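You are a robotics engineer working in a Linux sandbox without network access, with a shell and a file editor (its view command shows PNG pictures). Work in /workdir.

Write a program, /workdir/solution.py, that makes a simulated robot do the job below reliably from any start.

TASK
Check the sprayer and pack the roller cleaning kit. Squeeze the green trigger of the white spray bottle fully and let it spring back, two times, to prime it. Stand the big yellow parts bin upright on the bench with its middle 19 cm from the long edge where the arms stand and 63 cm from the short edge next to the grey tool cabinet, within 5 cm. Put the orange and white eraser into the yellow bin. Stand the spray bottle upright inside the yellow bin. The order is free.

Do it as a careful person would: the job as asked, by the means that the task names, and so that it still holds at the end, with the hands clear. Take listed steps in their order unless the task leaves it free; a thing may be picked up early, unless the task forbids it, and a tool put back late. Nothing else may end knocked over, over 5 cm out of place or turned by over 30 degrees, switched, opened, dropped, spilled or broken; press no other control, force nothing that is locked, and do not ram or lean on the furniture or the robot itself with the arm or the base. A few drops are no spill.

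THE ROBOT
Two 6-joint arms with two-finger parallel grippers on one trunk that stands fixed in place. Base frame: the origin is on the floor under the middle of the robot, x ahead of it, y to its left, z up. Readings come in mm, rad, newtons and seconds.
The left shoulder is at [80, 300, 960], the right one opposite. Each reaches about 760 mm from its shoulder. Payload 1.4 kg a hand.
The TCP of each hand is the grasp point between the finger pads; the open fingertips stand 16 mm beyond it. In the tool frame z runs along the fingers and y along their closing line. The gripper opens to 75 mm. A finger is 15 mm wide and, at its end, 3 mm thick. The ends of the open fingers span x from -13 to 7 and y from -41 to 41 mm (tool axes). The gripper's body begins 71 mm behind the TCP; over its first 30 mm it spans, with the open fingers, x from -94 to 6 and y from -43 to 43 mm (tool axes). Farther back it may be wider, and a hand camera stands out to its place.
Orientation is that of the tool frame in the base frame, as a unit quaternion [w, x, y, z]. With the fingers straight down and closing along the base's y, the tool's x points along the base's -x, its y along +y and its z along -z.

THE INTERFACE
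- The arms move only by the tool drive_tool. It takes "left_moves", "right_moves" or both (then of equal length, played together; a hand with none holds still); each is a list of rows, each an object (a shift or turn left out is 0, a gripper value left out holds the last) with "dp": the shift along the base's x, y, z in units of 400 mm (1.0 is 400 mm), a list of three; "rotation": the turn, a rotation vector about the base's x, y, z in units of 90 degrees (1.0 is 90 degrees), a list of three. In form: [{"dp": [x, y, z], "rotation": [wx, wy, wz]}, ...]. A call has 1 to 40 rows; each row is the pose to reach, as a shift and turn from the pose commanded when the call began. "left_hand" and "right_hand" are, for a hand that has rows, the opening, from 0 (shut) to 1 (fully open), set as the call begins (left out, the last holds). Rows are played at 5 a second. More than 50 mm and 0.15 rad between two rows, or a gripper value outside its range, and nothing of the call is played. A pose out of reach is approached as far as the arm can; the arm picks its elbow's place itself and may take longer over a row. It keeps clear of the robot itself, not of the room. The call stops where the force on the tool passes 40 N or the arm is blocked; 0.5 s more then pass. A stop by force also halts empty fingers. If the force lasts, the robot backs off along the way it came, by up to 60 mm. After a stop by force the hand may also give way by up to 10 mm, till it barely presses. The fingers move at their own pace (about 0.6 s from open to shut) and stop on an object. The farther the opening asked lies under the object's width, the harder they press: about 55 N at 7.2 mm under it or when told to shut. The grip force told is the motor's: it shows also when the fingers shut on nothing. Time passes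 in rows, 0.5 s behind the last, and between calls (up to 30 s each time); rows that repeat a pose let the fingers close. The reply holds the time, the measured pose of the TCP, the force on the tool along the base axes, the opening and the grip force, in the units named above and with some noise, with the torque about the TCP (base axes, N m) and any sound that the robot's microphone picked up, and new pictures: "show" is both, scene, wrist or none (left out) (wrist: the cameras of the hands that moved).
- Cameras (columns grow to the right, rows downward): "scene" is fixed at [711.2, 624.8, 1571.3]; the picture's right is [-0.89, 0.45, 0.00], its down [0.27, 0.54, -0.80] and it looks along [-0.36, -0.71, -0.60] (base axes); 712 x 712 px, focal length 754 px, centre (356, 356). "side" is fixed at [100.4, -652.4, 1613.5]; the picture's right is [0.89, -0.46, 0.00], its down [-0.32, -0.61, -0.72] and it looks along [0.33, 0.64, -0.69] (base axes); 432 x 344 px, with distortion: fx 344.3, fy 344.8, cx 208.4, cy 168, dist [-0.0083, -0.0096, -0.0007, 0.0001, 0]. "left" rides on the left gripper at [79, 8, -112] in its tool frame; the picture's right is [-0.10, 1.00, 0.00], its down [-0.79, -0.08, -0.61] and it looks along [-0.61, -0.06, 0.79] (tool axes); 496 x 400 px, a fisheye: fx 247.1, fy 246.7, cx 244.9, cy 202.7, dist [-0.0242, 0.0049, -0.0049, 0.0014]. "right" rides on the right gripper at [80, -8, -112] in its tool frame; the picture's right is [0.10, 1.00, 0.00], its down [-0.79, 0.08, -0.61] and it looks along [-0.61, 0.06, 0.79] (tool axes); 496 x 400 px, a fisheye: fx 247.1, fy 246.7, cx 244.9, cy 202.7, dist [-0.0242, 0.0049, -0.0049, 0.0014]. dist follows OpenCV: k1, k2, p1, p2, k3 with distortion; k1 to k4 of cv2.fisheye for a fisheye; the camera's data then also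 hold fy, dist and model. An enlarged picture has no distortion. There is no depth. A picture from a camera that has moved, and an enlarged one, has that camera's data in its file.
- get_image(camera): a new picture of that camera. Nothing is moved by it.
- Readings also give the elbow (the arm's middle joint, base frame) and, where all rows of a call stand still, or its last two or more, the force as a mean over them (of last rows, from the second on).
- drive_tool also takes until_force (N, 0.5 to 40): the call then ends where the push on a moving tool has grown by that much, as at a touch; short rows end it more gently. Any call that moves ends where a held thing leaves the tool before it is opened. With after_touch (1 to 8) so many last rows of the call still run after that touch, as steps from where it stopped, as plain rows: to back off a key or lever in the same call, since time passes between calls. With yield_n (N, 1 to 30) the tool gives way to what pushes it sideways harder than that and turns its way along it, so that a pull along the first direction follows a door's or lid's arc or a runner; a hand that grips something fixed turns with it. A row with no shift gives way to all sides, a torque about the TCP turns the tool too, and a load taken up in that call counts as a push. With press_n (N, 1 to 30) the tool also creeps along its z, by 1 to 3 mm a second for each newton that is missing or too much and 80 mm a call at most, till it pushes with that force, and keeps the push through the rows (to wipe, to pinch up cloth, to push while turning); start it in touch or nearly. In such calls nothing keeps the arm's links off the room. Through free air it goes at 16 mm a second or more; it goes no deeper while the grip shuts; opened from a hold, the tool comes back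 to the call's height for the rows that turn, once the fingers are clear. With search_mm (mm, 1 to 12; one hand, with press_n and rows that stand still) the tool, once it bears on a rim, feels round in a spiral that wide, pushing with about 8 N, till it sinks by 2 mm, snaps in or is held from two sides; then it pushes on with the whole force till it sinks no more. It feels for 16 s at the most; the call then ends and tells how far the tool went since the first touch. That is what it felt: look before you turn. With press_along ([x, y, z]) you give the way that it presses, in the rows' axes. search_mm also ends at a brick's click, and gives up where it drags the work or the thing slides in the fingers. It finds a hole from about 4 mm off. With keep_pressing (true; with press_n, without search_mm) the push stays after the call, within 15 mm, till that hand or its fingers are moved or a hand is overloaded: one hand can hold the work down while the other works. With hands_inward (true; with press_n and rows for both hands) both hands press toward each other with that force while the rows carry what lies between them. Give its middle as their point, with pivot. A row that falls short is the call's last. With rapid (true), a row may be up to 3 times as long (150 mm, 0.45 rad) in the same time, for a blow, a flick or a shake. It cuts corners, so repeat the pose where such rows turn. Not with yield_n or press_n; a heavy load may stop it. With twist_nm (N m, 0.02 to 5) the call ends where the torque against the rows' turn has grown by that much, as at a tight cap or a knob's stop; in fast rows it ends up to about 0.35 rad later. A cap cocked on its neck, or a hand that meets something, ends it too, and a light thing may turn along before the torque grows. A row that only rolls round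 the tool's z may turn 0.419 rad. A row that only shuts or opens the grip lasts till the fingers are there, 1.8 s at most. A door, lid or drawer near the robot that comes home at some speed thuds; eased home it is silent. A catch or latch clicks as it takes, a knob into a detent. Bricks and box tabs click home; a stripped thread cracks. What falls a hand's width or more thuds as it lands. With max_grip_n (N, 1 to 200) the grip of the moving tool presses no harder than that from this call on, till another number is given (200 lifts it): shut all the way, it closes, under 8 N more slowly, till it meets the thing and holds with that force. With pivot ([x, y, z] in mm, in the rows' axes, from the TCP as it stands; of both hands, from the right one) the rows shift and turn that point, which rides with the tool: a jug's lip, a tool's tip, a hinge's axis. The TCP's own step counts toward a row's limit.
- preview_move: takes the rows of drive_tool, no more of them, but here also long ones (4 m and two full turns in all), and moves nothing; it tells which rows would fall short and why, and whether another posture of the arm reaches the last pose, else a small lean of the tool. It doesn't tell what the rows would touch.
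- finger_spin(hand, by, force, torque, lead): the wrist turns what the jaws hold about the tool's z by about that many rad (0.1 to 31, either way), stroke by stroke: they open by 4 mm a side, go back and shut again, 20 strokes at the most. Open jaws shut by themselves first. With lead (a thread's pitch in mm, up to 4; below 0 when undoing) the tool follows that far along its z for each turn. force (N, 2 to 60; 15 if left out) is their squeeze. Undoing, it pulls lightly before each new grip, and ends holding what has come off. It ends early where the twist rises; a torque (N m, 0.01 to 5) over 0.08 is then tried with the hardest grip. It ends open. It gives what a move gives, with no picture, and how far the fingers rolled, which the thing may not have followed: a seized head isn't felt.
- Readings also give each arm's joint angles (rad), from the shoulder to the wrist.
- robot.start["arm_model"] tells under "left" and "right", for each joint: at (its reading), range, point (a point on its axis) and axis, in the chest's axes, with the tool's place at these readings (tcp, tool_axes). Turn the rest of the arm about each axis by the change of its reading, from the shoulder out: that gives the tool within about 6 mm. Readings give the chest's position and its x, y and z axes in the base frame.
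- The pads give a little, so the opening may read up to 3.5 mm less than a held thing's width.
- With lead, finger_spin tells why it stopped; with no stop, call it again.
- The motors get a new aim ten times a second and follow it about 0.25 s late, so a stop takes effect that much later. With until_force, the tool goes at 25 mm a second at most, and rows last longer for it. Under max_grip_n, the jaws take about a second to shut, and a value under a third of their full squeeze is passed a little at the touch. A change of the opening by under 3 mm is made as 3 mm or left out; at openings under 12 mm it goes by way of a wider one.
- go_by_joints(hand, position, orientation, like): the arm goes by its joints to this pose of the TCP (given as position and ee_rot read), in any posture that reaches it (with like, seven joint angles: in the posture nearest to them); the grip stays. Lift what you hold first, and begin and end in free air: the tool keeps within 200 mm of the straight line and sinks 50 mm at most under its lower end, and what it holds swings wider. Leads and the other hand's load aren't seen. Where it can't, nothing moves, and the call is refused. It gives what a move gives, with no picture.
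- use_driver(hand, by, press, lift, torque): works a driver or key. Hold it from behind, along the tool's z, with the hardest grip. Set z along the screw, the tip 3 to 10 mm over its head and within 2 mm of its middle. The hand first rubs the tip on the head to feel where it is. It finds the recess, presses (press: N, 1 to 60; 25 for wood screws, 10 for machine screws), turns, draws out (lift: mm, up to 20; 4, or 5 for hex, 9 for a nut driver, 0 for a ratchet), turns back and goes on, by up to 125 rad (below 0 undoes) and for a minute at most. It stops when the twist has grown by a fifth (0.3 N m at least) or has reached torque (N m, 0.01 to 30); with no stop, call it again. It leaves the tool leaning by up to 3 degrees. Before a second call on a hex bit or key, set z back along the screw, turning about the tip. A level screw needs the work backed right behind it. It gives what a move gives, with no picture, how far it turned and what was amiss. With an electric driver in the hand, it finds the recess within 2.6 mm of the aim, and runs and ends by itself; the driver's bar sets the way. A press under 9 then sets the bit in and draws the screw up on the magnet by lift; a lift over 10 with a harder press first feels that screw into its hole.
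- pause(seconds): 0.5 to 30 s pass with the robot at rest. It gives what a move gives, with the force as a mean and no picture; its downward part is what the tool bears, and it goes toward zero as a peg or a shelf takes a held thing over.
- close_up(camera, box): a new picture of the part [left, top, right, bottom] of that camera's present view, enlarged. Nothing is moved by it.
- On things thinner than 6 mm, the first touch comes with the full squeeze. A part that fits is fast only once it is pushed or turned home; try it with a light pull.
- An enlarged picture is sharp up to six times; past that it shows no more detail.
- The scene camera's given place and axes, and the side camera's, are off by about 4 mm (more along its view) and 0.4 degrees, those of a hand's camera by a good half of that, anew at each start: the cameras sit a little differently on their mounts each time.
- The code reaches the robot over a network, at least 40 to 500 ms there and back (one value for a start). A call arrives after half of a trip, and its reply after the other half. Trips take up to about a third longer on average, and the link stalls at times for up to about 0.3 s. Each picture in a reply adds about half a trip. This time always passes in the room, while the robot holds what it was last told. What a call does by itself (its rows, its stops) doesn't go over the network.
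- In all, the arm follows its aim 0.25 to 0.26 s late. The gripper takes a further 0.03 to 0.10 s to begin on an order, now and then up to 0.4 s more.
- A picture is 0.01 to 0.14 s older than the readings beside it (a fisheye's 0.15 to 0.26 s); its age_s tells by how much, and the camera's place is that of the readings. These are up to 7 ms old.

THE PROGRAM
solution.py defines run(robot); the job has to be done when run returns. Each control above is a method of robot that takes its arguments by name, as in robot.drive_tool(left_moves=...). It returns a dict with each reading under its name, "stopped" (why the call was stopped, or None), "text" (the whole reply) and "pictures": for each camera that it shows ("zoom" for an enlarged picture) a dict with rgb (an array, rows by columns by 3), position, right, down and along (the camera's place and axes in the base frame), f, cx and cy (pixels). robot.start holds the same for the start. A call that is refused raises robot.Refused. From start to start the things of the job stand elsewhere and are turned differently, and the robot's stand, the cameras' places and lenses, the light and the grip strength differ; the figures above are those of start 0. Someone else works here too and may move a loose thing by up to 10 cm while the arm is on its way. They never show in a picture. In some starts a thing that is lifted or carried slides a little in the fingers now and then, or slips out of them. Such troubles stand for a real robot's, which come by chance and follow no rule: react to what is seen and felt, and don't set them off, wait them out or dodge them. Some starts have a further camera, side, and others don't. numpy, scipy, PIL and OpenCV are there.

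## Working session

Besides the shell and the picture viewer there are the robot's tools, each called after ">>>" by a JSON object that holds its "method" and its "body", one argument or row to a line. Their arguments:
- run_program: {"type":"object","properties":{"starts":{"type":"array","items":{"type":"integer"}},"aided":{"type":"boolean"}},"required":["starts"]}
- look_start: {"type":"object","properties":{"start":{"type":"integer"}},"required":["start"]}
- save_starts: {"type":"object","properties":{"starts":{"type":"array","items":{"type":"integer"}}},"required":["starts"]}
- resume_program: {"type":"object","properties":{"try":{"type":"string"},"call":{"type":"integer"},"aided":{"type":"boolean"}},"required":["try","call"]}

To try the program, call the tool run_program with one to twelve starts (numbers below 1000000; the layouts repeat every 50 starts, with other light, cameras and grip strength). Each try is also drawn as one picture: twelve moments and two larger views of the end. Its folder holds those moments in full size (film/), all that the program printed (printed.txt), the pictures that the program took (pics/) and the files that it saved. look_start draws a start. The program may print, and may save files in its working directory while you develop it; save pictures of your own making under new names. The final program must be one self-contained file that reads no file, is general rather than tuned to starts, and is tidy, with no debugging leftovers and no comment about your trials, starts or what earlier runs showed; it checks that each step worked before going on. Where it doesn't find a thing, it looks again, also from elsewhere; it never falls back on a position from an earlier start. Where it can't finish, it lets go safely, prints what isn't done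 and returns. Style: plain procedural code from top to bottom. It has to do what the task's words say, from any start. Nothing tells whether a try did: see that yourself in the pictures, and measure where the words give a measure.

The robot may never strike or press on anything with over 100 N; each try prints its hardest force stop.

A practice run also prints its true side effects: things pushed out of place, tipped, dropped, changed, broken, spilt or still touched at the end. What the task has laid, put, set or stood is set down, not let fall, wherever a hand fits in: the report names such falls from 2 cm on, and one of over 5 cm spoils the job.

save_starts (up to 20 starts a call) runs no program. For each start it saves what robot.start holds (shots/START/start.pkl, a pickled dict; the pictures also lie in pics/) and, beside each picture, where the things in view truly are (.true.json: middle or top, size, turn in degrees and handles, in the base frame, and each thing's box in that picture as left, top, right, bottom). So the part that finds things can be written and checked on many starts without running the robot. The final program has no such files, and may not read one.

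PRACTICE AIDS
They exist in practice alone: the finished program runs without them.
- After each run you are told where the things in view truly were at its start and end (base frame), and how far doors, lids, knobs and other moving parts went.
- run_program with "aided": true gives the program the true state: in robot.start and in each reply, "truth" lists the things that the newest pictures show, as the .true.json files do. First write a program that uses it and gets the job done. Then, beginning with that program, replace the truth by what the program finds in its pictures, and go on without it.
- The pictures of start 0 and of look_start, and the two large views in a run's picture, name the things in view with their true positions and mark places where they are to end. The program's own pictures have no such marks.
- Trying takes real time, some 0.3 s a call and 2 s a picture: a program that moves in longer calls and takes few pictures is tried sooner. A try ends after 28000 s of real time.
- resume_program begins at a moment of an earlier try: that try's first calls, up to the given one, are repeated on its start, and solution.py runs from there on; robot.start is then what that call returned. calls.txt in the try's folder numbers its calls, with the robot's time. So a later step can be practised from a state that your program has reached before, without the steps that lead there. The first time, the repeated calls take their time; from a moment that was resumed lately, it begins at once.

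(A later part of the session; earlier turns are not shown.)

View /workdir/runs/038_start3043/film.png

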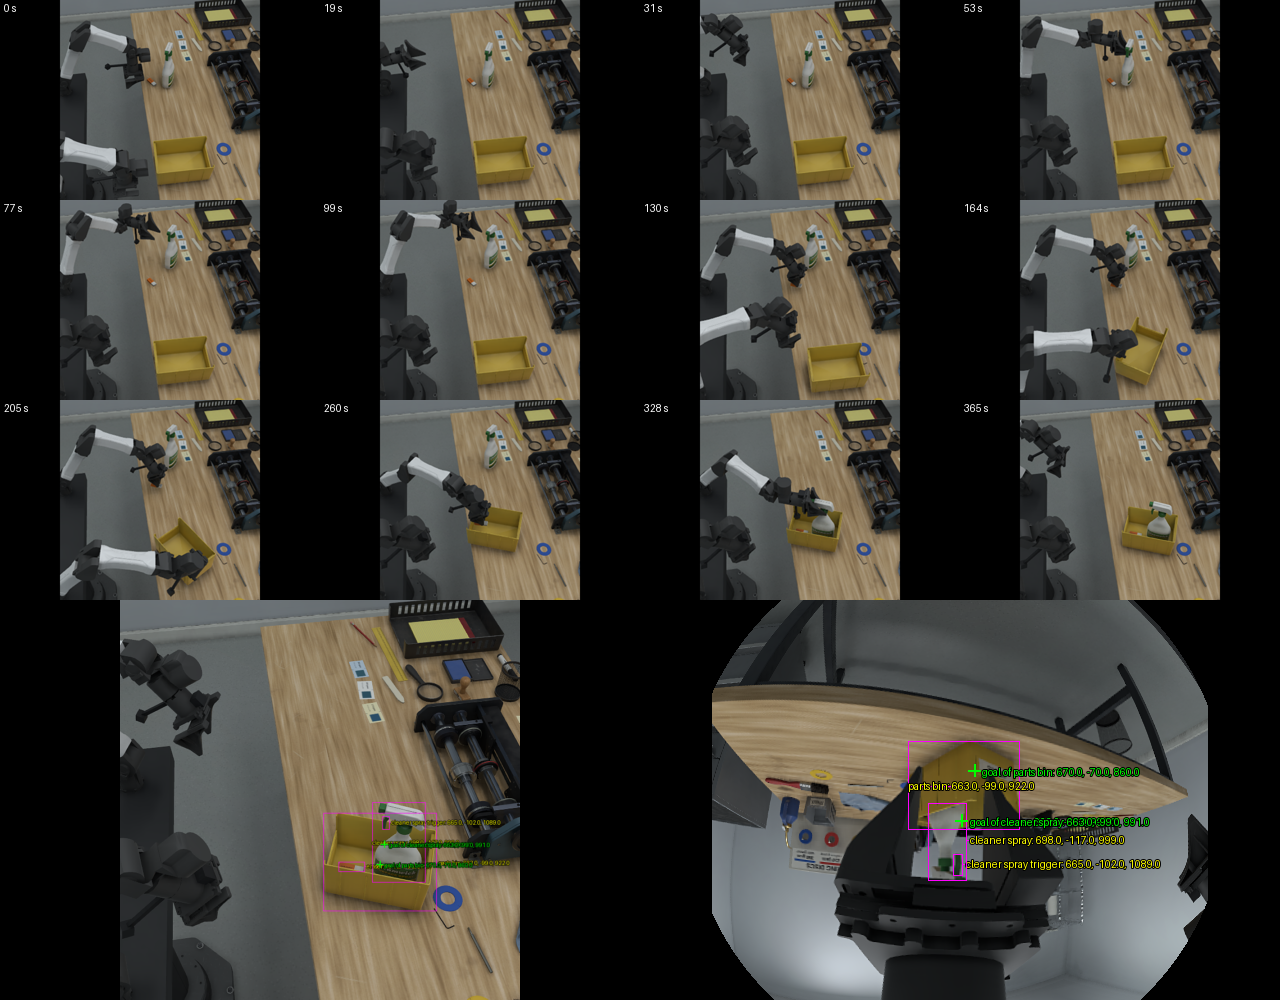

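>>> {"method": "run_program", "body": {
  "starts": [4000,4005,4012,4014,4018,4026,4033,4040,4046,4049]
}}

```text
start 4000: the program ran to its end; ended at 280 s after 162 calls; force stops 0; side effects: none; picture: runs/040_start4000/film.png
truly, at the start (base frame, mm): cleaner spray trigger middle [546.0, 296.0, 1085.0], turned to -0.0 degrees (shut 0.0, open 20.0); parts bin middle [471.0, -230.0, 922.0], turned 2.0 degrees; workbench front strip top [460.0, 150.0, 860.0], turned -90.0 degrees; eraser middle [449.0, 255.0, 866.0], turned -153.0 degrees; cleaner spray middle [555.0, 260.0, 995.0], turned -75.0 degrees; yellow disc left tip middle [630.0, -434.0, 861.0], turned to -0.0 degrees (shut 0.0, open 50.0); yellow disc left wing middle [626.0, -459.0, 861.0], turned to -0.0 degrees (shut 0.0, open 50.0); yellow disc right tip middle [655.0, -425.0, 861.0], turned to -0.0 degrees (shut 0.0, open 50.0); small hex key middle [641.0, -231.0, 861.0], turned -75.0 degrees; light test card middle [635.0, 480.0, 860.0], its own corners [[608.0, 523.0, 860.0], [614.0, 433.0, 860.0], [662.0, 437.0, 860.0], [656.0, 527.0, 860.0]], 100% lying open; yellow scoring disc middle [657.0, -470.0, 861.0], turned 110.0 degrees; yellow disc right wing middle [674.0, -441.0, 861.0], turned to -0.0 degrees (shut 0.0, open 50.0); blue disc right wing middle [645.0, -201.0, 861.0], turned to -0.0 degrees (shut 0.0, open 50.0); tommy bar middle [695.0, -320.0, 863.0], turned 8.0 degrees; blue disc right tip middle [669.0, -210.0, 861.0], turned to -0.0 degrees (shut 0.0, open 50.0); blue scoring disc middle [651.0, -168.0, 861.0], turned -50.0 degrees
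truly, at the end (base frame, mm): cleaner spray trigger middle [525.0, -77.0, 1089.0], turned to -0.0 degrees (shut 0.0, open 20.0); parts bin middle [525.0, -75.0, 922.0], turned -116.0 degrees; workbench front strip top [460.0, 150.0, 860.0], turned -90.0 degrees; eraser middle [469.0, -47.0, 870.0], turned 154.0 degrees; cleaner spray middle [557.0, -95.0, 999.0], turned -29.0 degrees; small hex key middle [641.0, -231.0, 861.0], turned -75.0 degrees; blue disc right wing middle [645.0, -201.0, 861.0], turned to -0.0 degrees (shut 0.0, open 50.0); blue scoring disc middle [651.0, -168.0, 861.0], turned -50.0 degrees; blue disc right tip middle [669.0, -210.0, 861.0], turned to -0.0 degrees (shut 0.0, open 50.0)
truly, parts that move: cleaner spray trigger turns from 0 (shut) to 20 (open) degrees: -0 at the start, -0 to 20 on the way, -0 at the end; yellow disc left tip turns from 0 (shut) to 50 (open) degrees: -0 at the start, -0 to -0 on the way, -0 at the end; yellow disc left wing turns from 0 (shut) to 50 (open) degrees: -0 at the start, -0 to -0 on the way, -0 at the end; yellow disc right tip turns from 0 (shut) to 50 (open) degrees: -0 at the start, -0 to -0 on the way, -0 at the end; yellow disc right wing turns from 0 (shut) to 50 (open) degrees: -0 at the start, -0 to -0 on the way, -0 at the end; blue disc right wing turns from 0 (shut) to 50 (open) degrees: -0 at the start, -0 to -0 on the way, -0 at the end; blue disc right tip turns from 0 (shut) to 50 (open) degrees: -0 at the start, -0 to -0 on the way, -0 at the end; left anvil wheel turns from 0 (shut) to 360 (open) degrees: -0 at the start, -0 to -0 on the way, -0 at the end
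Done: the sprayer is primed and stands, with the eraser, in the bin at its place.

start 4005: the program ran to its end; ended at 296 s after 181 calls; force stops 0; side effects: none; picture: runs/040_start4005/film.png
truly, at the start (base frame, mm): cleaner spray trigger middle [517.0, 382.0, 1085.0], turned to -0.0 degrees (shut 0.0, open 20.0); parts bin middle [459.0, -223.0, 922.0], turned -179.0 degrees; workbench front strip top [510.0, 150.0, 860.0], turned -90.0 degrees; eraser middle [480.0, 196.0, 866.0], turned 134.0 degrees; cleaner spray middle [536.0, 350.0, 995.0], turned -60.0 degrees; yellow disc left wing middle [676.0, -459.0, 861.0], turned to -0.0 degrees (shut 0.0, open 50.0); yellow disc left tip middle [680.0, -434.0, 861.0], turned to -0.0 degrees (shut 0.0, open 50.0); yellow disc right tip middle [705.0, -425.0, 861.0], turned to -0.0 degrees (shut 0.0, open 50.0); yellow scoring disc middle [707.0, -470.0, 861.0], turned 110.0 degrees; yellow disc right wing middle [724.0, -441.0, 861.0], turned to -0.0 degrees (shut 0.0, open 50.0); small hex key middle [691.0, -231.0, 861.0], turned -75.0 degrees; tommy bar middle [745.0, -320.0, 863.0], turned 8.0 degrees; blue disc right wing middle [695.0, -201.0, 861.0], turned to -0.0 degrees (shut 0.0, open 50.0); blue disc right tip middle [719.0, -210.0, 861.0], turned to -0.0 degrees (shut 0.0, open 50.0); blue scoring disc middle [701.0, -168.0, 861.0], turned -50.0 degrees; light test card middle [685.0, 480.0, 860.0], its own corners [[658.0, 523.0, 860.0], [664.0, 433.0, 860.0], [712.0, 437.0, 860.0], [706.0, 527.0, 860.0]], 100% lying open
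truly, at the end (base frame, mm): cleaner spray trigger middle [577.0, -46.0, 1089.0], turned to -0.0 degrees (shut 0.0, open 20.0); parts bin middle [571.0, -58.0, 922.0], turned -127.0 degrees; workbench front strip top [510.0, 150.0, 860.0], turned -90.0 degrees; eraser middle [524.0, -24.0, 870.0], turned 141.0 degrees; cleaner spray middle [606.0, -68.0, 999.0], turned -38.0 degrees
truly, parts that move: cleaner spray trigger turns from 0 (shut) to 20 (open) degrees: -0 at the start, -0 to 20 on the way, -0 at the end; yellow disc left wing turns from 0 (shut) to 50 (open) degrees: -0 at the start, -0 to -0 on the way, -0 at the end; yellow disc left tip turns from 0 (shut) to 50 (open) degrees: -0 at the start, -0 to -0 on the way, -0 at the end; yellow disc right tip turns from 0 (shut) to 50 (open) degrees: -0 at the start, -0 to -0 on the way, -0 at the end; yellow disc right wing turns from 0 (shut) to 50 (open) degrees: -0 at the start, -0 to -0 on the way, -0 at the end; blue disc right wing turns from 0 (shut) to 50 (open) degrees: -0 at the start, -0 to -0 on the way, -0 at the end; blue disc right tip turns from 0 (shut) to 50 (open) degrees: -0 at the start, -0 to -0 on the way, -0 at the end; blue disc left tip turns from 0 (shut) to 50 (open) degrees: -0 at the start, -0 to -0 on the way, -0 at the end
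Trouble: the right arm was stopped in row 11 (right hand): the held thing left the tool; the commanded pose is now the measured one.
Trouble: the right arm was stopped in row 4 (right hand): the held thing left the tool; the commanded pose is now the measured one.
Done: the sprayer is primed and stands, with the eraser, in the bin at its place.

start 4012: the program ran to its end; ended at 224 s after 140 calls; force stops 0; side effects: none; picture: runs/040_start4012/film.png
truly, at the start (base frame, mm): cleaner spray trigger middle [480.0, 230.0, 1085.0], turned to -0.0 degrees (shut 0.0, open 20.0); parts bin middle [535.0, -384.0, 922.0], turned -90.0 degrees; workbench front strip top [510.0, 150.0, 860.0], turned -90.0 degrees; eraser middle [402.0, 151.0, 866.0], turned -60.0 degrees; cleaner spray middle [501.0, 200.0, 995.0], turned -56.0 degrees; small hex key middle [691.0, -231.0, 861.0], turned -75.0 degrees; yellow disc left tip middle [680.0, -434.0, 861.0], turned to -0.0 degrees (shut 0.0, open 50.0); yellow disc left wing middle [676.0, -459.0, 861.0], turned to -0.0 degrees (shut 0.0, open 50.0); blue disc right wing middle [695.0, -201.0, 861.0], turned to -0.0 degrees (shut 0.0, open 50.0); blue scoring disc middle [701.0, -168.0, 861.0], turned -50.0 degrees; yellow disc right tip middle [705.0, -425.0, 861.0], turned to -0.0 degrees (shut 0.0, open 50.0); light test card middle [685.0, 480.0, 860.0], its own corners [[658.0, 523.0, 860.0], [664.0, 433.0, 860.0], [712.0, 437.0, 860.0], [706.0, 527.0, 860.0]], 100% lying open; blue disc right tip middle [719.0, -210.0, 861.0], turned to -0.0 degrees (shut 0.0, open 50.0); yellow scoring disc middle [707.0, -470.0, 861.0], turned 110.0 degrees; tommy bar middle [745.0, -320.0, 863.0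], turned 8.0 degrees; yellow disc right wing middle [724.0, -441.0, 861.0], turned to -0.0 degrees (shut 0.0, open 50.0)
truly, at the end (base frame, mm): cleaner spray trigger middle [573.0, -56.0, 1089.0], turned to -0.0 degrees (shut 0.0, open 20.0); parts bin middle [573.0, -59.0, 922.0], turned -126.0 degrees; workbench front strip top [510.0, 150.0, 860.0], turned -90.0 degrees; eraser middle [523.0, -20.0, 870.0], turned -36.0 degrees; cleaner spray middle [602.0, -79.0, 999.0], turned -38.0 degrees
truly, parts that move: cleaner spray trigger turns from 0 (shut) to 20 (open) degrees: -0 at the start, -0 to 20 on the way, -0 at the end; yellow disc left tip turns from 0 (shut) to 50 (open) degrees: -0 at the start, -0 to -0 on the way, -0 at the end; yellow disc left wing turns from 0 (shut) to 50 (open) degrees: -0 at the start, -0 to -0 on the way, -0 at the end; blue disc right wing turns from 0 (shut) to 50 (open) degrees: -0 at the start, -0 to -0 on the way, -0 at the end; yellow disc right tip turns from 0 (shut) to 50 (open) degrees: -0 at the start, -0 to -0 on the way, -0 at the end; blue disc right tip turns from 0 (shut) to 50 (open) degrees: -0 at the start, -0 to -0 on the way, -0 at the end; yellow disc right wing turns from 0 (shut) to 50 (open) degrees: -0 at the start, -0 to -0 on the way, -0 at the end; blue disc left tip turns from 0 (shut) to 50 (open) degrees: -0 at the start, -0 to -0 on the way, -0 at the end
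Done: the sprayer is primed and stands, with the eraser, in the bin at its place.

start 4014: the program ran to its end; ended at 248 s after 160 calls; force stops 0; side effects: none; picture: runs/040_start4014/film.png
truly, at the start (base frame, mm): cleaner spray trigger middle [593.0, 95.0, 1085.0], turned to -0.0 degrees (shut 0.0, open 20.0); parts bin middle [530.0, -270.0, 922.0], turned -90.0 degrees; workbench front strip top [510.0, 150.0, 860.0], turned -90.0 degrees; eraser middle [404.0, 253.0, 866.0], turned -56.0 degrees; cleaner spray middle [624.0, 115.0, 995.0], turned 32.0 degrees; small hex key middle [691.0, -231.0, 861.0], turned -75.0 degrees; yellow disc left tip middle [680.0, -434.0, 861.0], turned to -0.0 degrees (shut 0.0, open 50.0); blue disc right wing middle [695.0, -201.0, 861.0], turned to -0.0 degrees (shut 0.0, open 50.0); yellow disc left wing middle [676.0, -459.0, 861.0], turned to -0.0 degrees (shut 0.0, open 50.0); light test card middle [685.0, 480.0, 860.0], its own corners [[658.0, 523.0, 860.0], [664.0, 433.0, 860.0], [712.0, 437.0, 860.0], [706.0, 527.0, 860.0]], 100% lying open; blue scoring disc middle [701.0, -168.0, 861.0], turned -50.0 degrees; yellow disc right tip middle [705.0, -425.0, 861.0], turned to -0.0 degrees (shut 0.0, open 50.0); blue disc right tip middle [719.0, -210.0, 861.0], turned to -0.0 degrees (shut 0.0, open 50.0); yellow scoring disc middle [707.0, -470.0, 861.0], turned 110.0 degrees; tommy bar middle [745.0, -320.0, 863.0], turned 8.0 degrees; yellow disc right wing middle [724.0, -441.0, 861.0], turned to -0.0 degrees (shut 0.0, open 50.0)
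truly, at the end (base frame, mm): cleaner spray trigger middle [566.0, -60.0, 1089.0], turned to -0.0 degrees (shut 0.0, open 20.0); parts bin middle [559.0, -63.0, 922.0], turned -126.0 degrees; workbench front strip top [510.0, 150.0, 860.0], turned -90.0 degrees; eraser middle [508.0, -25.0, 870.0], turned -38.0 degrees; cleaner spray middle [593.0, -86.0, 999.0], turned -44.0 degrees
truly, parts that move: cleaner spray trigger turns from 0 (shut) to 20 (open) degrees: -0 at the start, -0 to 20 on the way, -0 at the end; yellow disc left tip turns from 0 (shut) to 50 (open) degrees: -0 at the start, -0 to -0 on the way, -0 at the end; blue disc right wing turns from 0 (shut) to 50 (open) degrees: -0 at the start, -0 to -0 on the way, -0 at the end; yellow disc left wing turns from 0 (shut) to 50 (open) degrees: -0 at the start, -0 to -0 on the way, -0 at the end; yellow disc right tip turns from 0 (shut) to 50 (open) degrees: -0 at the start, -0 to -0 on the way, -0 at the end; blue disc right tip turns from 0 (shut) to 50 (open) degrees: -0 at the start, -0 to -0 on the way, -0 at the end; yellow disc right wing turns from 0 (shut) to 50 (open) degrees: -0 at the start, -0 to -0 on the way, -0 at the end; blue disc left tip turns from 0 (shut) to 50 (open) degrees: -0 at the start, -0 to -0 on the way, -0 at the end
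Trouble: the right arm was stopped in row 7 (right hand): the held thing left the tool; the commanded pose is now the measured one.
Done: the sprayer is primed and stands, with the eraser, in the bin at its place.

start 4018: the program ran to its end; ended at 327 s after 160 calls; force stops 0; side effects: none; picture: runs/040_start4018/film.png
truly, at the start (base frame, mm): cleaner spray trigger middle [619.0, 274.0, 1085.0], turned to -0.0 degrees (shut 0.0, open 20.0); parts bin middle [574.0, -292.0, 922.0], turned -3.0 degrees; workbench front strip top [510.0, 200.0, 860.0], turned -90.0 degrees; eraser middle [404.0, 122.0, 866.0], turned -4.0 degrees; cleaner spray middle [595.0, 301.0, 995.0], turned 132.0 degrees; yellow disc left tip middle [680.0, -384.0, 861.0], turned to -0.0 degrees (shut 0.0, open 50.0); yellow disc left wing middle [676.0, -409.0, 861.0], turned to -0.0 degrees (shut 0.0, open 50.0); small hex key middle [691.0, -181.0, 861.0], turned -75.0 degrees; yellow disc right tip middle [705.0, -375.0, 861.0], turned to -0.0 degrees (shut 0.0, open 50.0); blue disc right wing middle [695.0, -151.0, 861.0], turned to -0.0 degrees (shut 0.0, open 50.0); yellow scoring disc middle [707.0, -420.0, 861.0], turned 110.0 degrees; yellow disc right wing middle [724.0, -391.0, 861.0], turned to -0.0 degrees (shut 0.0, open 50.0); tommy bar middle [745.0, -270.0, 863.0], turned 8.0 degrees; blue disc right tip middle [719.0, -160.0, 861.0], turned to -0.0 degrees (shut 0.0, open 50.0); blue scoring disc middle [701.0, -118.0, 861.0], turned -50.0 degrees; light test card middle [685.0, 530.0, 860.0], its own corners [[658.0, 573.0, 860.0], [664.0, 483.0, 860.0], [712.0, 487.0, 860.0], [706.0, 577.0, 860.0]], 100% lying open
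truly, at the end (base frame, mm): cleaner spray trigger middle [641.0, -76.0, 1089.0], turned to -0.0 degrees (shut 0.0, open 20.0); parts bin middle [569.0, -32.0, 922.0], turned -123.0 degrees; workbench front strip top [510.0, 200.0, 860.0], turned -90.0 degrees; eraser middle [516.0, -1.0, 870.0], turned -33.0 degrees; cleaner spray middle [611.0, -56.0, 999.0], turned 146.0 degrees
truly, parts that move: cleaner spray trigger turns from 0 (shut) to 20 (open) degrees: -0 at the start, -0 to 20 on the way, -0 at the end; yellow disc left tip turns from 0 (shut) to 50 (open) degrees: -0 at the start, -0 to -0 on the way, -0 at the end; yellow disc left wing turns from 0 (shut) to 50 (open) degrees: -0 at the start, -0 to -0 on the way, -0 at the end; yellow disc right tip turns from 0 (shut) to 50 (open) degrees: -0 at the start, -0 to -0 on the way, -0 at the end; blue disc right wing turns from 0 (shut) to 50 (open) degrees: -0 at the start, -0 to -0 on the way, -0 at the end; yellow disc right wing turns from 0 (shut) to 50 (open) degrees: -0 at the start, -0 to -0 on the way, -0 at the end; blue disc right tip turns from 0 (shut) to 50 (open) degrees: -0 at the start, -0 to -0 on the way, -0 at the end; blue disc left tip turns from 0 (shut) to 50 (open) degrees: -0 at the start, -0 to -0 on the way, -0 at the end
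Done: the sprayer is primed and stands, with the eraser, in the bin at its place.

start 4026: the program ran to its end; ended at 297 s after 168 calls; force stops 0; side effects: none; picture: runs/040_start4026/film.png
truly, at the start (base frame, mm): cleaner spray trigger middle [614.0, 264.0, 1085.0], turned to -0.0 degrees (shut 0.0, open 20.0); parts bin middle [526.0, -321.0, 922.0], turned 91.0 degrees; workbench front strip top [510.0, 150.0, 860.0], turned -90.0 degrees; eraser middle [555.0, 146.0, 866.0], turned 130.0 degrees; cleaner spray middle [634.0, 295.0, 995.0], turned 57.0 degrees; light test card middle [685.0, 480.0, 860.0], its own corners [[658.0, 523.0, 860.0], [664.0, 433.0, 860.0], [712.0, 437.0, 860.0], [706.0, 527.0, 860.0]], 100% lying open; small hex key middle [691.0, -231.0, 861.0], turned -75.0 degrees; yellow disc left tip middle [680.0, -434.0, 861.0], turned to -0.0 degrees (shut 0.0, open 50.0); blue disc right wing middle [695.0, -201.0, 861.0], turned to -0.0 degrees (shut 0.0, open 50.0); yellow disc left wing middle [676.0, -459.0, 861.0], turned to -0.0 degrees (shut 0.0, open 50.0); medium test card middle [685.0, 590.0, 860.0], its own corners [[666.0, 637.0, 860.0], [656.0, 548.0, 860.0], [704.0, 543.0, 860.0], [714.0, 632.0, 860.0]], 100% lying open; blue scoring disc middle [701.0, -168.0, 861.0], turned -50.0 degrees; yellow disc right tip middle [705.0, -425.0, 861.0], turned to -0.0 degrees (shut 0.0, open 50.0); blue disc right tip middle [719.0, -210.0, 861.0], turned to -0.0 degrees (shut 0.0, open 50.0); yellow scoring disc middle [707.0, -470.0, 861.0], turned 110.0 degrees; tommy bar middle [745.0, -320.0, 863.0], turned 8.0 degrees
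truly, at the end (base frame, mm): cleaner spray trigger middle [580.0, -56.0, 1089.0], turned to -0.0 degrees (shut 0.0, open 20.0); parts bin middle [563.0, -80.0, 922.0], turned -136.0 degrees; workbench front strip top [510.0, 150.0, 860.0], turned -90.0 degrees; eraser middle [521.0, -38.0, 870.0], turned 135.0 degrees; cleaner spray middle [604.0, -84.0, 999.0], turned -49.0 degrees; small hex key middle [691.0, -231.0, 861.0], turned -75.0 degrees
truly, parts that move: cleaner spray trigger turns from 0 (shut) to 20 (open) degrees: -0 at the start, -0 to 20 on the way, -0 at the end; yellow disc left tip turns from 0 (shut) to 50 (open) degrees: -0 at the start, -0 to -0 on the way, -0 at the end; blue disc right wing turns from 0 (shut) to 50 (open) degrees: -0 at the start, -0 to -0 on the way, -0 at the end; yellow disc left wing turns from 0 (shut) to 50 (open) degrees: -0 at the start, -0 to -0 on the way, -0 at the end; yellow disc right tip turns from 0 (shut) to 50 (open) degrees: -0 at the start, -0 to -0 on the way, -0 at the end; blue disc right tip turns from 0 (shut) to 50 (open) degrees: -0 at the start, -0 to -0 on the way, -0 at the end; yellow disc right wing turns from 0 (shut) to 50 (open) degrees: -0 at the start, -0 to -0 on the way, -0 at the end; blue disc left tip turns from 0 (shut) to 50 (open) degrees: -0 at the start, -0 to -0 on the way, -0 at the end
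Done: the sprayer is primed and stands, with the eraser, in the bin at its place.

start 4033: the program ran to its end; ended at 240 s after 137 calls; force stops 0; side effects: none; picture: runs/040_start4033/film.png
truly, at the start (base frame, mm): cleaner spray trigger middle [568.0, 195.0, 1085.0], turned to -0.0 degrees (shut 0.0, open 20.0); parts bin middle [517.0, -252.0, 922.0], turned -90.0 degrees; workbench front strip top [510.0, 150.0, 860.0], turned -90.0 degrees; eraser middle [490.0, 212.0, 866.0], turned 149.0 degrees; cleaner spray middle [605.0, 199.0, 995.0], turned 6.0 degrees; light test card middle [685.0, 480.0, 860.0], its own corners [[658.0, 523.0, 860.0], [664.0, 433.0, 860.0], [712.0, 437.0, 860.0], [706.0, 527.0, 860.0]], 100% lying open; small hex key middle [691.0, -231.0, 861.0], turned -75.0 degrees; blue disc right wing middle [695.0, -201.0, 861.0], turned to -0.0 degrees (shut 0.0, open 50.0); medium test card middle [685.0, 590.0, 860.0], its own corners [[666.0, 637.0, 860.0], [656.0, 548.0, 860.0], [704.0, 543.0, 860.0], [714.0, 632.0, 860.0]], 100% lying open; blue scoring disc middle [701.0, -168.0, 861.0], turned -50.0 degrees; blue disc right tip middle [719.0, -210.0, 861.0], turned to -0.0 degrees (shut 0.0, open 50.0); yellow disc left tip middle [680.0, -434.0, 861.0], turned to -0.0 degrees (shut 0.0, open 50.0); yellow disc left wing middle [676.0, -459.0, 861.0], turned to -0.0 degrees (shut 0.0, open 50.0); blue disc left wing middle [735.0, -169.0, 861.0], turned to -0.0 degrees (shut 0.0, open 50.0); yellow disc right tip middle [705.0, -425.0, 861.0], turned to -0.0 degrees (shut 0.0, open 50.0); blue disc left tip middle [739.0, -194.0, 861.0], turned to -0.0 degrees (shut 0.0, open 50.0)
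truly, at the end (base frame, mm): cleaner spray trigger middle [565.0, -71.0, 1089.0], turned to -0.0 degrees (shut 0.0, open 20.0); parts bin middle [564.0, -71.0, 922.0], turned -125.0 degrees; workbench front strip top [510.0, 150.0, 860.0], turned -90.0 degrees; eraser middle [514.0, -35.0, 870.0], turned 145.0 degrees; cleaner spray middle [595.0, -91.0, 999.0], turned -34.0 degrees
truly, parts that move: cleaner spray trigger turns from 0 (shut) to 20 (open) degrees: -0 at the start, -0 to 20 on the way, -0 at the end; blue disc right wing turns from 0 (shut) to 50 (open) degrees: -0 at the start, -0 to -0 on the way, -0 at the end; blue disc right tip turns from 0 (shut) to 50 (open) degrees: -0 at the start, -0 to -0 on the way, -0 at the end; yellow disc left tip turns from 0 (shut) to 50 (open) degrees: -0 at the start, -0 to -0 on the way, -0 at the end; yellow disc left wing turns from 0 (shut) to 50 (open) degrees: -0 at the start, -0 to -0 on the way, -0 at the end; blue disc left wing turns from 0 (shut) to 50 (open) degrees: -0 at the start, -0 to -0 on the way, -0 at the end; yellow disc right tip turns from 0 (shut) to 50 (open) degrees: -0 at the start, -0 to -0 on the way, -0 at the end; blue disc left tip turns from 0 (shut) to 50 (open) degrees: -0 at the start, -0 to -0 on the way, -0 at the end
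Done: the sprayer is primed and stands, with the eraser, in the bin at its place.

start 4040: the program ran to its end; ended at 364 s after 206 calls; force stops 0; side effects: none; picture: runs/040_start4040/film.png
truly, at the start (base frame, mm): cleaner spray trigger middle [687.0, 216.0, 1085.0], turned to -0.0 degrees (shut 0.0, open 20.0); parts bin middle [577.0, -252.0, 922.0], turned 93.0 degrees; workbench front strip top [610.0, 250.0, 860.0], turned -90.0 degrees; eraser middle [534.0, 293.0, 866.0], turned 3.0 degrees; cleaner spray middle [657.0, 237.0, 995.0], turned 146.0 degrees
truly, at the end (base frame, mm): cleaner spray trigger middle [728.0, 12.0, 1089.0], turned to -0.0 degrees (shut 0.0, open 20.0); parts bin middle [649.0, 32.0, 922.0], turned -102.0 degrees; workbench front strip top [610.0, 250.0, 860.0], turned -90.0 degrees; eraser middle [589.0, 46.0, 870.0], turned -12.0 degrees; cleaner spray middle [693.0, 21.0, 999.0], turned 166.0 degrees
truly, parts that move: cleaner spray trigger turns from 0 (shut) to 20 (open) degrees: -0 at the start, -0 to 20 on the way, -0 at the end; yellow disc left wing turns from 0 (shut) to 50 (open) degrees: -0 at the start, -0 to -0 on the way, -0 at the end; yellow disc left tip turns from 0 (shut) to 50 (open) degrees: -0 at the start, -0 to -0 on the way, -0 at the end; plain shaft turns from 0 (shut) to 360 (open) degrees: -0 at the start, -0 to -0 on the way, -0 at the end; grooved roller turns from 0 (shut) to 360 (open) degrees: -0 at the start, -0 to -0 on the way, -0 at the end; roller sleeve slides from 0 (shut) to 55 (open) mm: 0 at the start, 0 to 0 on the way, 0 at the end; left anvil wheel turns from 0 (shut) to 360 (open) degrees: -0 at the start, -0 to -0 on the way, -0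 at the end; right anvil wheel turns from 0 (shut) to 360 (open) degrees: -0 at the start, -0 to -0 on the way, -0 at the end
Done: the sprayer is primed and stands, with the eraser, in the bin at its place.

start 4046: the program ran to its end; ended at 251 s after 136 calls; force stops 0; side effects: none; picture: runs/040_start4046/film.png
truly, at the start (base frame, mm): cleaner spray trigger middle [531.0, 197.0, 1085.0], turned to -0.0 degrees (shut 0.0, open 20.0); parts bin middle [453.0, -301.0, 922.0], turned 179.0 degrees; workbench front strip top [410.0, 150.0, 860.0], turned -90.0 degrees; eraser middle [305.0, 158.0, 866.0], turned -4.0 degrees; cleaner spray middle [533.0, 234.0, 995.0], turned 87.0 degrees; small hex key middle [591.0, -231.0, 861.0], turned -75.0 degrees; blue disc right wing middle [595.0, -201.0, 861.0], turned to -0.0 degrees (shut 0.0, open 50.0); blue disc right tip middle [619.0, -210.0, 861.0], turned to -0.0 degrees (shut 0.0, open 50.0); blue scoring disc middle [601.0, -168.0, 861.0], turned -50.0 degrees; tommy bar middle [645.0, -320.0, 863.0], turned 8.0 degrees; blue disc left tip middle [639.0, -194.0, 861.0], turned to -0.0 degrees (shut 0.0, open 50.0); blue disc left wing middle [635.0, -169.0, 861.0], turned to -0.0 degrees (shut 0.0, open 50.0); light test card middle [585.0, 480.0, 860.0], its own corners [[558.0, 523.0, 860.0], [564.0, 433.0, 860.0], [612.0, 437.0, 860.0], [606.0, 527.0, 860.0]], 100% lying open; paint brush middle [685.0, -550.0, 868.0], turned 82.0 degrees; medium test card middle [585.0, 590.0, 860.0], its own corners [[566.0, 637.0, 860.0], [556.0, 548.0, 860.0], [604.0, 543.0, 860.0], [614.0, 632.0, 860.0]], 100% lying open; rag middle [825.0, -315.0, 862.0], its own corners [[806.0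, -275.0, 863.0], [735.0, -415.0, 861.0], [860.0, -351.0, 863.0], [906.0, -212.0, 862.0]], 83% lying open
truly, at the end (base frame, mm): cleaner spray trigger middle [498.0, -124.0, 1089.0], turned to -0.0 degrees (shut 0.0, open 20.0); parts bin middle [458.0, -60.0, 922.0], turned -137.0 degrees; workbench front strip top [410.0, 150.0, 860.0], turned -90.0 degrees; eraser middle [415.0, -13.0, 870.0], turned -47.0 degrees; cleaner spray middle [474.0, -96.0, 999.0], turned 131.0 degrees; small hex key middle [591.0, -231.0, 861.0], turned -75.0 degrees; blue disc right wing middle [595.0, -201.0, 861.0], turned to -0.0 degrees (shut 0.0, open 50.0); blue scoring disc middle [601.0, -168.0, 861.0], turned -50.0 degrees; blue disc right tip middle [619.0, -210.0, 861.0], turned to -0.0 degrees (shut 0.0, open 50.0); blue disc left wing middle [635.0, -169.0, 861.0], turned to -0.0 degrees (shut 0.0, open 50.0); blue disc left tip middle [639.0, -194.0, 861.0], turned to -0.0 degrees (shut 0.0, open 50.0); yellow disc left tip middle [580.0, -434.0, 861.0], turned to -0.0 degrees (shut 0.0, open 50.0); yellow disc left wing middle [576.0, -459.0, 861.0], turned to -0.0 degrees (shut 0.0, open 50.0); tommy bar middle [645.0, -320.0, 863.0], turned 8.0 degrees; yellow disc right tip middle [605.0, -425.0, 861.0], turned to -0.0 degrees (shut 0.0, open 50.0)
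truly, parts that move: cleaner spray trigger turns from 0 (shut) to 20 (open) degrees: -0 at the start, -0 to 20 on the way, -0 at the end; blue disc right wing turns from 0 (shut) to 50 (open) degrees: -0 at the start, -0 to -0 on the way, -0 at the end; blue disc right tip turns from 0 (shut) to 50 (open) degrees: -0 at the start, -0 to -0 on the way, -0 at the end; blue disc left tip turns from 0 (shut) to 50 (open) degrees: -0 at the start, -0 to -0 on the way, -0 at the end; blue disc left wing turns from 0 (shut) to 50 (open) degrees: -0 at the start, -0 to -0 on the way, -0 at the end; plain shaft turns from 0 (shut) to 360 (open) degrees: -0 at the start, -0 to -0 on the way, -0 at the end; grooved roller turns from 0 (shut) to 360 (open) degrees: -0 at the start, -0 to -0 on the way, -0 at the end; roller sleeve slides from 0 (shut) to 55 (open) mm: 0 at the start, 0 to 0 on the way, 0 at the end
Done: the sprayer is primed and stands, with the eraser, in the bin at its place.

start 4049: the program ran to its end; ended at 235 s after 143 calls; force stops 0; side effects: none; picture: runs/040_start4049/film.png
truly, at the start (base frame, mm): cleaner spray trigger middle [616.0, 247.0, 1085.0], turned to -0.0 degrees (shut 0.0, open 20.0); parts bin middle [472.0, -332.0, 922.0], turned -89.0 degrees; workbench front strip top [510.0, 150.0, 860.0], turned -90.0 degrees; eraser middle [430.0, 117.0, 866.0], turned -84.0 degrees; cleaner spray middle [583.0, 263.0, 995.0], turned 154.0 degrees
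truly, at the end (base frame, mm): cleaner spray trigger middle [654.0, -131.0, 1089.0], turned to -0.0 degrees (shut 0.0, open 20.0); parts bin middle [580.0, -91.0, 922.0], turned -126.0 degrees; workbench front strip top [510.0, 150.0, 860.0], turned -90.0 degrees; eraser middle [530.0, -56.0, 870.0], turned -36.0 degrees; cleaner spray middle [624.0, -110.0, 999.0], turned 145.0 degrees; small hex key middle [691.0, -231.0, 861.0], turned -75.0 degrees
truly, parts that move: cleaner spray trigger turns from 0 (shut) to 20 (open) degrees: -0 at the start, -0 to 20 on the way, -0 at the end; yellow disc left wing turns from 0 (shut) to 50 (open) degrees: -0 at the start, -0 to -0 on the way, -0 at the end; yellow disc left tip turns from 0 (shut) to 50 (open) degrees: -0 at the start, -0 to -0 on the way, -0 at the end; yellow disc right tip turns from 0 (shut) to 50 (open) degrees: -0 at the start, -0 to -0 on the way, -0 at the end; yellow disc right wing turns from 0 (shut) to 50 (open) degrees: -0 at the start, -0 to -0 on the way, -0 at the end; blue disc right wing turns from 0 (shut) to 50 (open) degrees: -0 at the start, -0 to -0 on the way, -0 at the end; blue disc right tip turns from 0 (shut) to 50 (open) degrees: -0 at the start, -0 to -0 on the way, -0 at the end; left anvil wheel turns from 0 (shut) to 360 (open) degrees: -0 at the start, -0 to -0 on the way, -0 at the end
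Done: the sprayer is primed and stands, with the eraser, in the bin at its place.
```

```bash
cd /workdir && md5sum solution.py final_v5.py && python3 -m py_compile solution.py && echo compiled && wc -l solution.py && grep -nE "open\(|pickle|truth|DBG|imwrite|\.save\(" solution.py | head
```

```text
0047e5f32173807a9150a11d86a34ea4  solution.py
0047e5f32173807a9150a11d86a34ea4  final_v5.py
compiled
1643 solution.py
```

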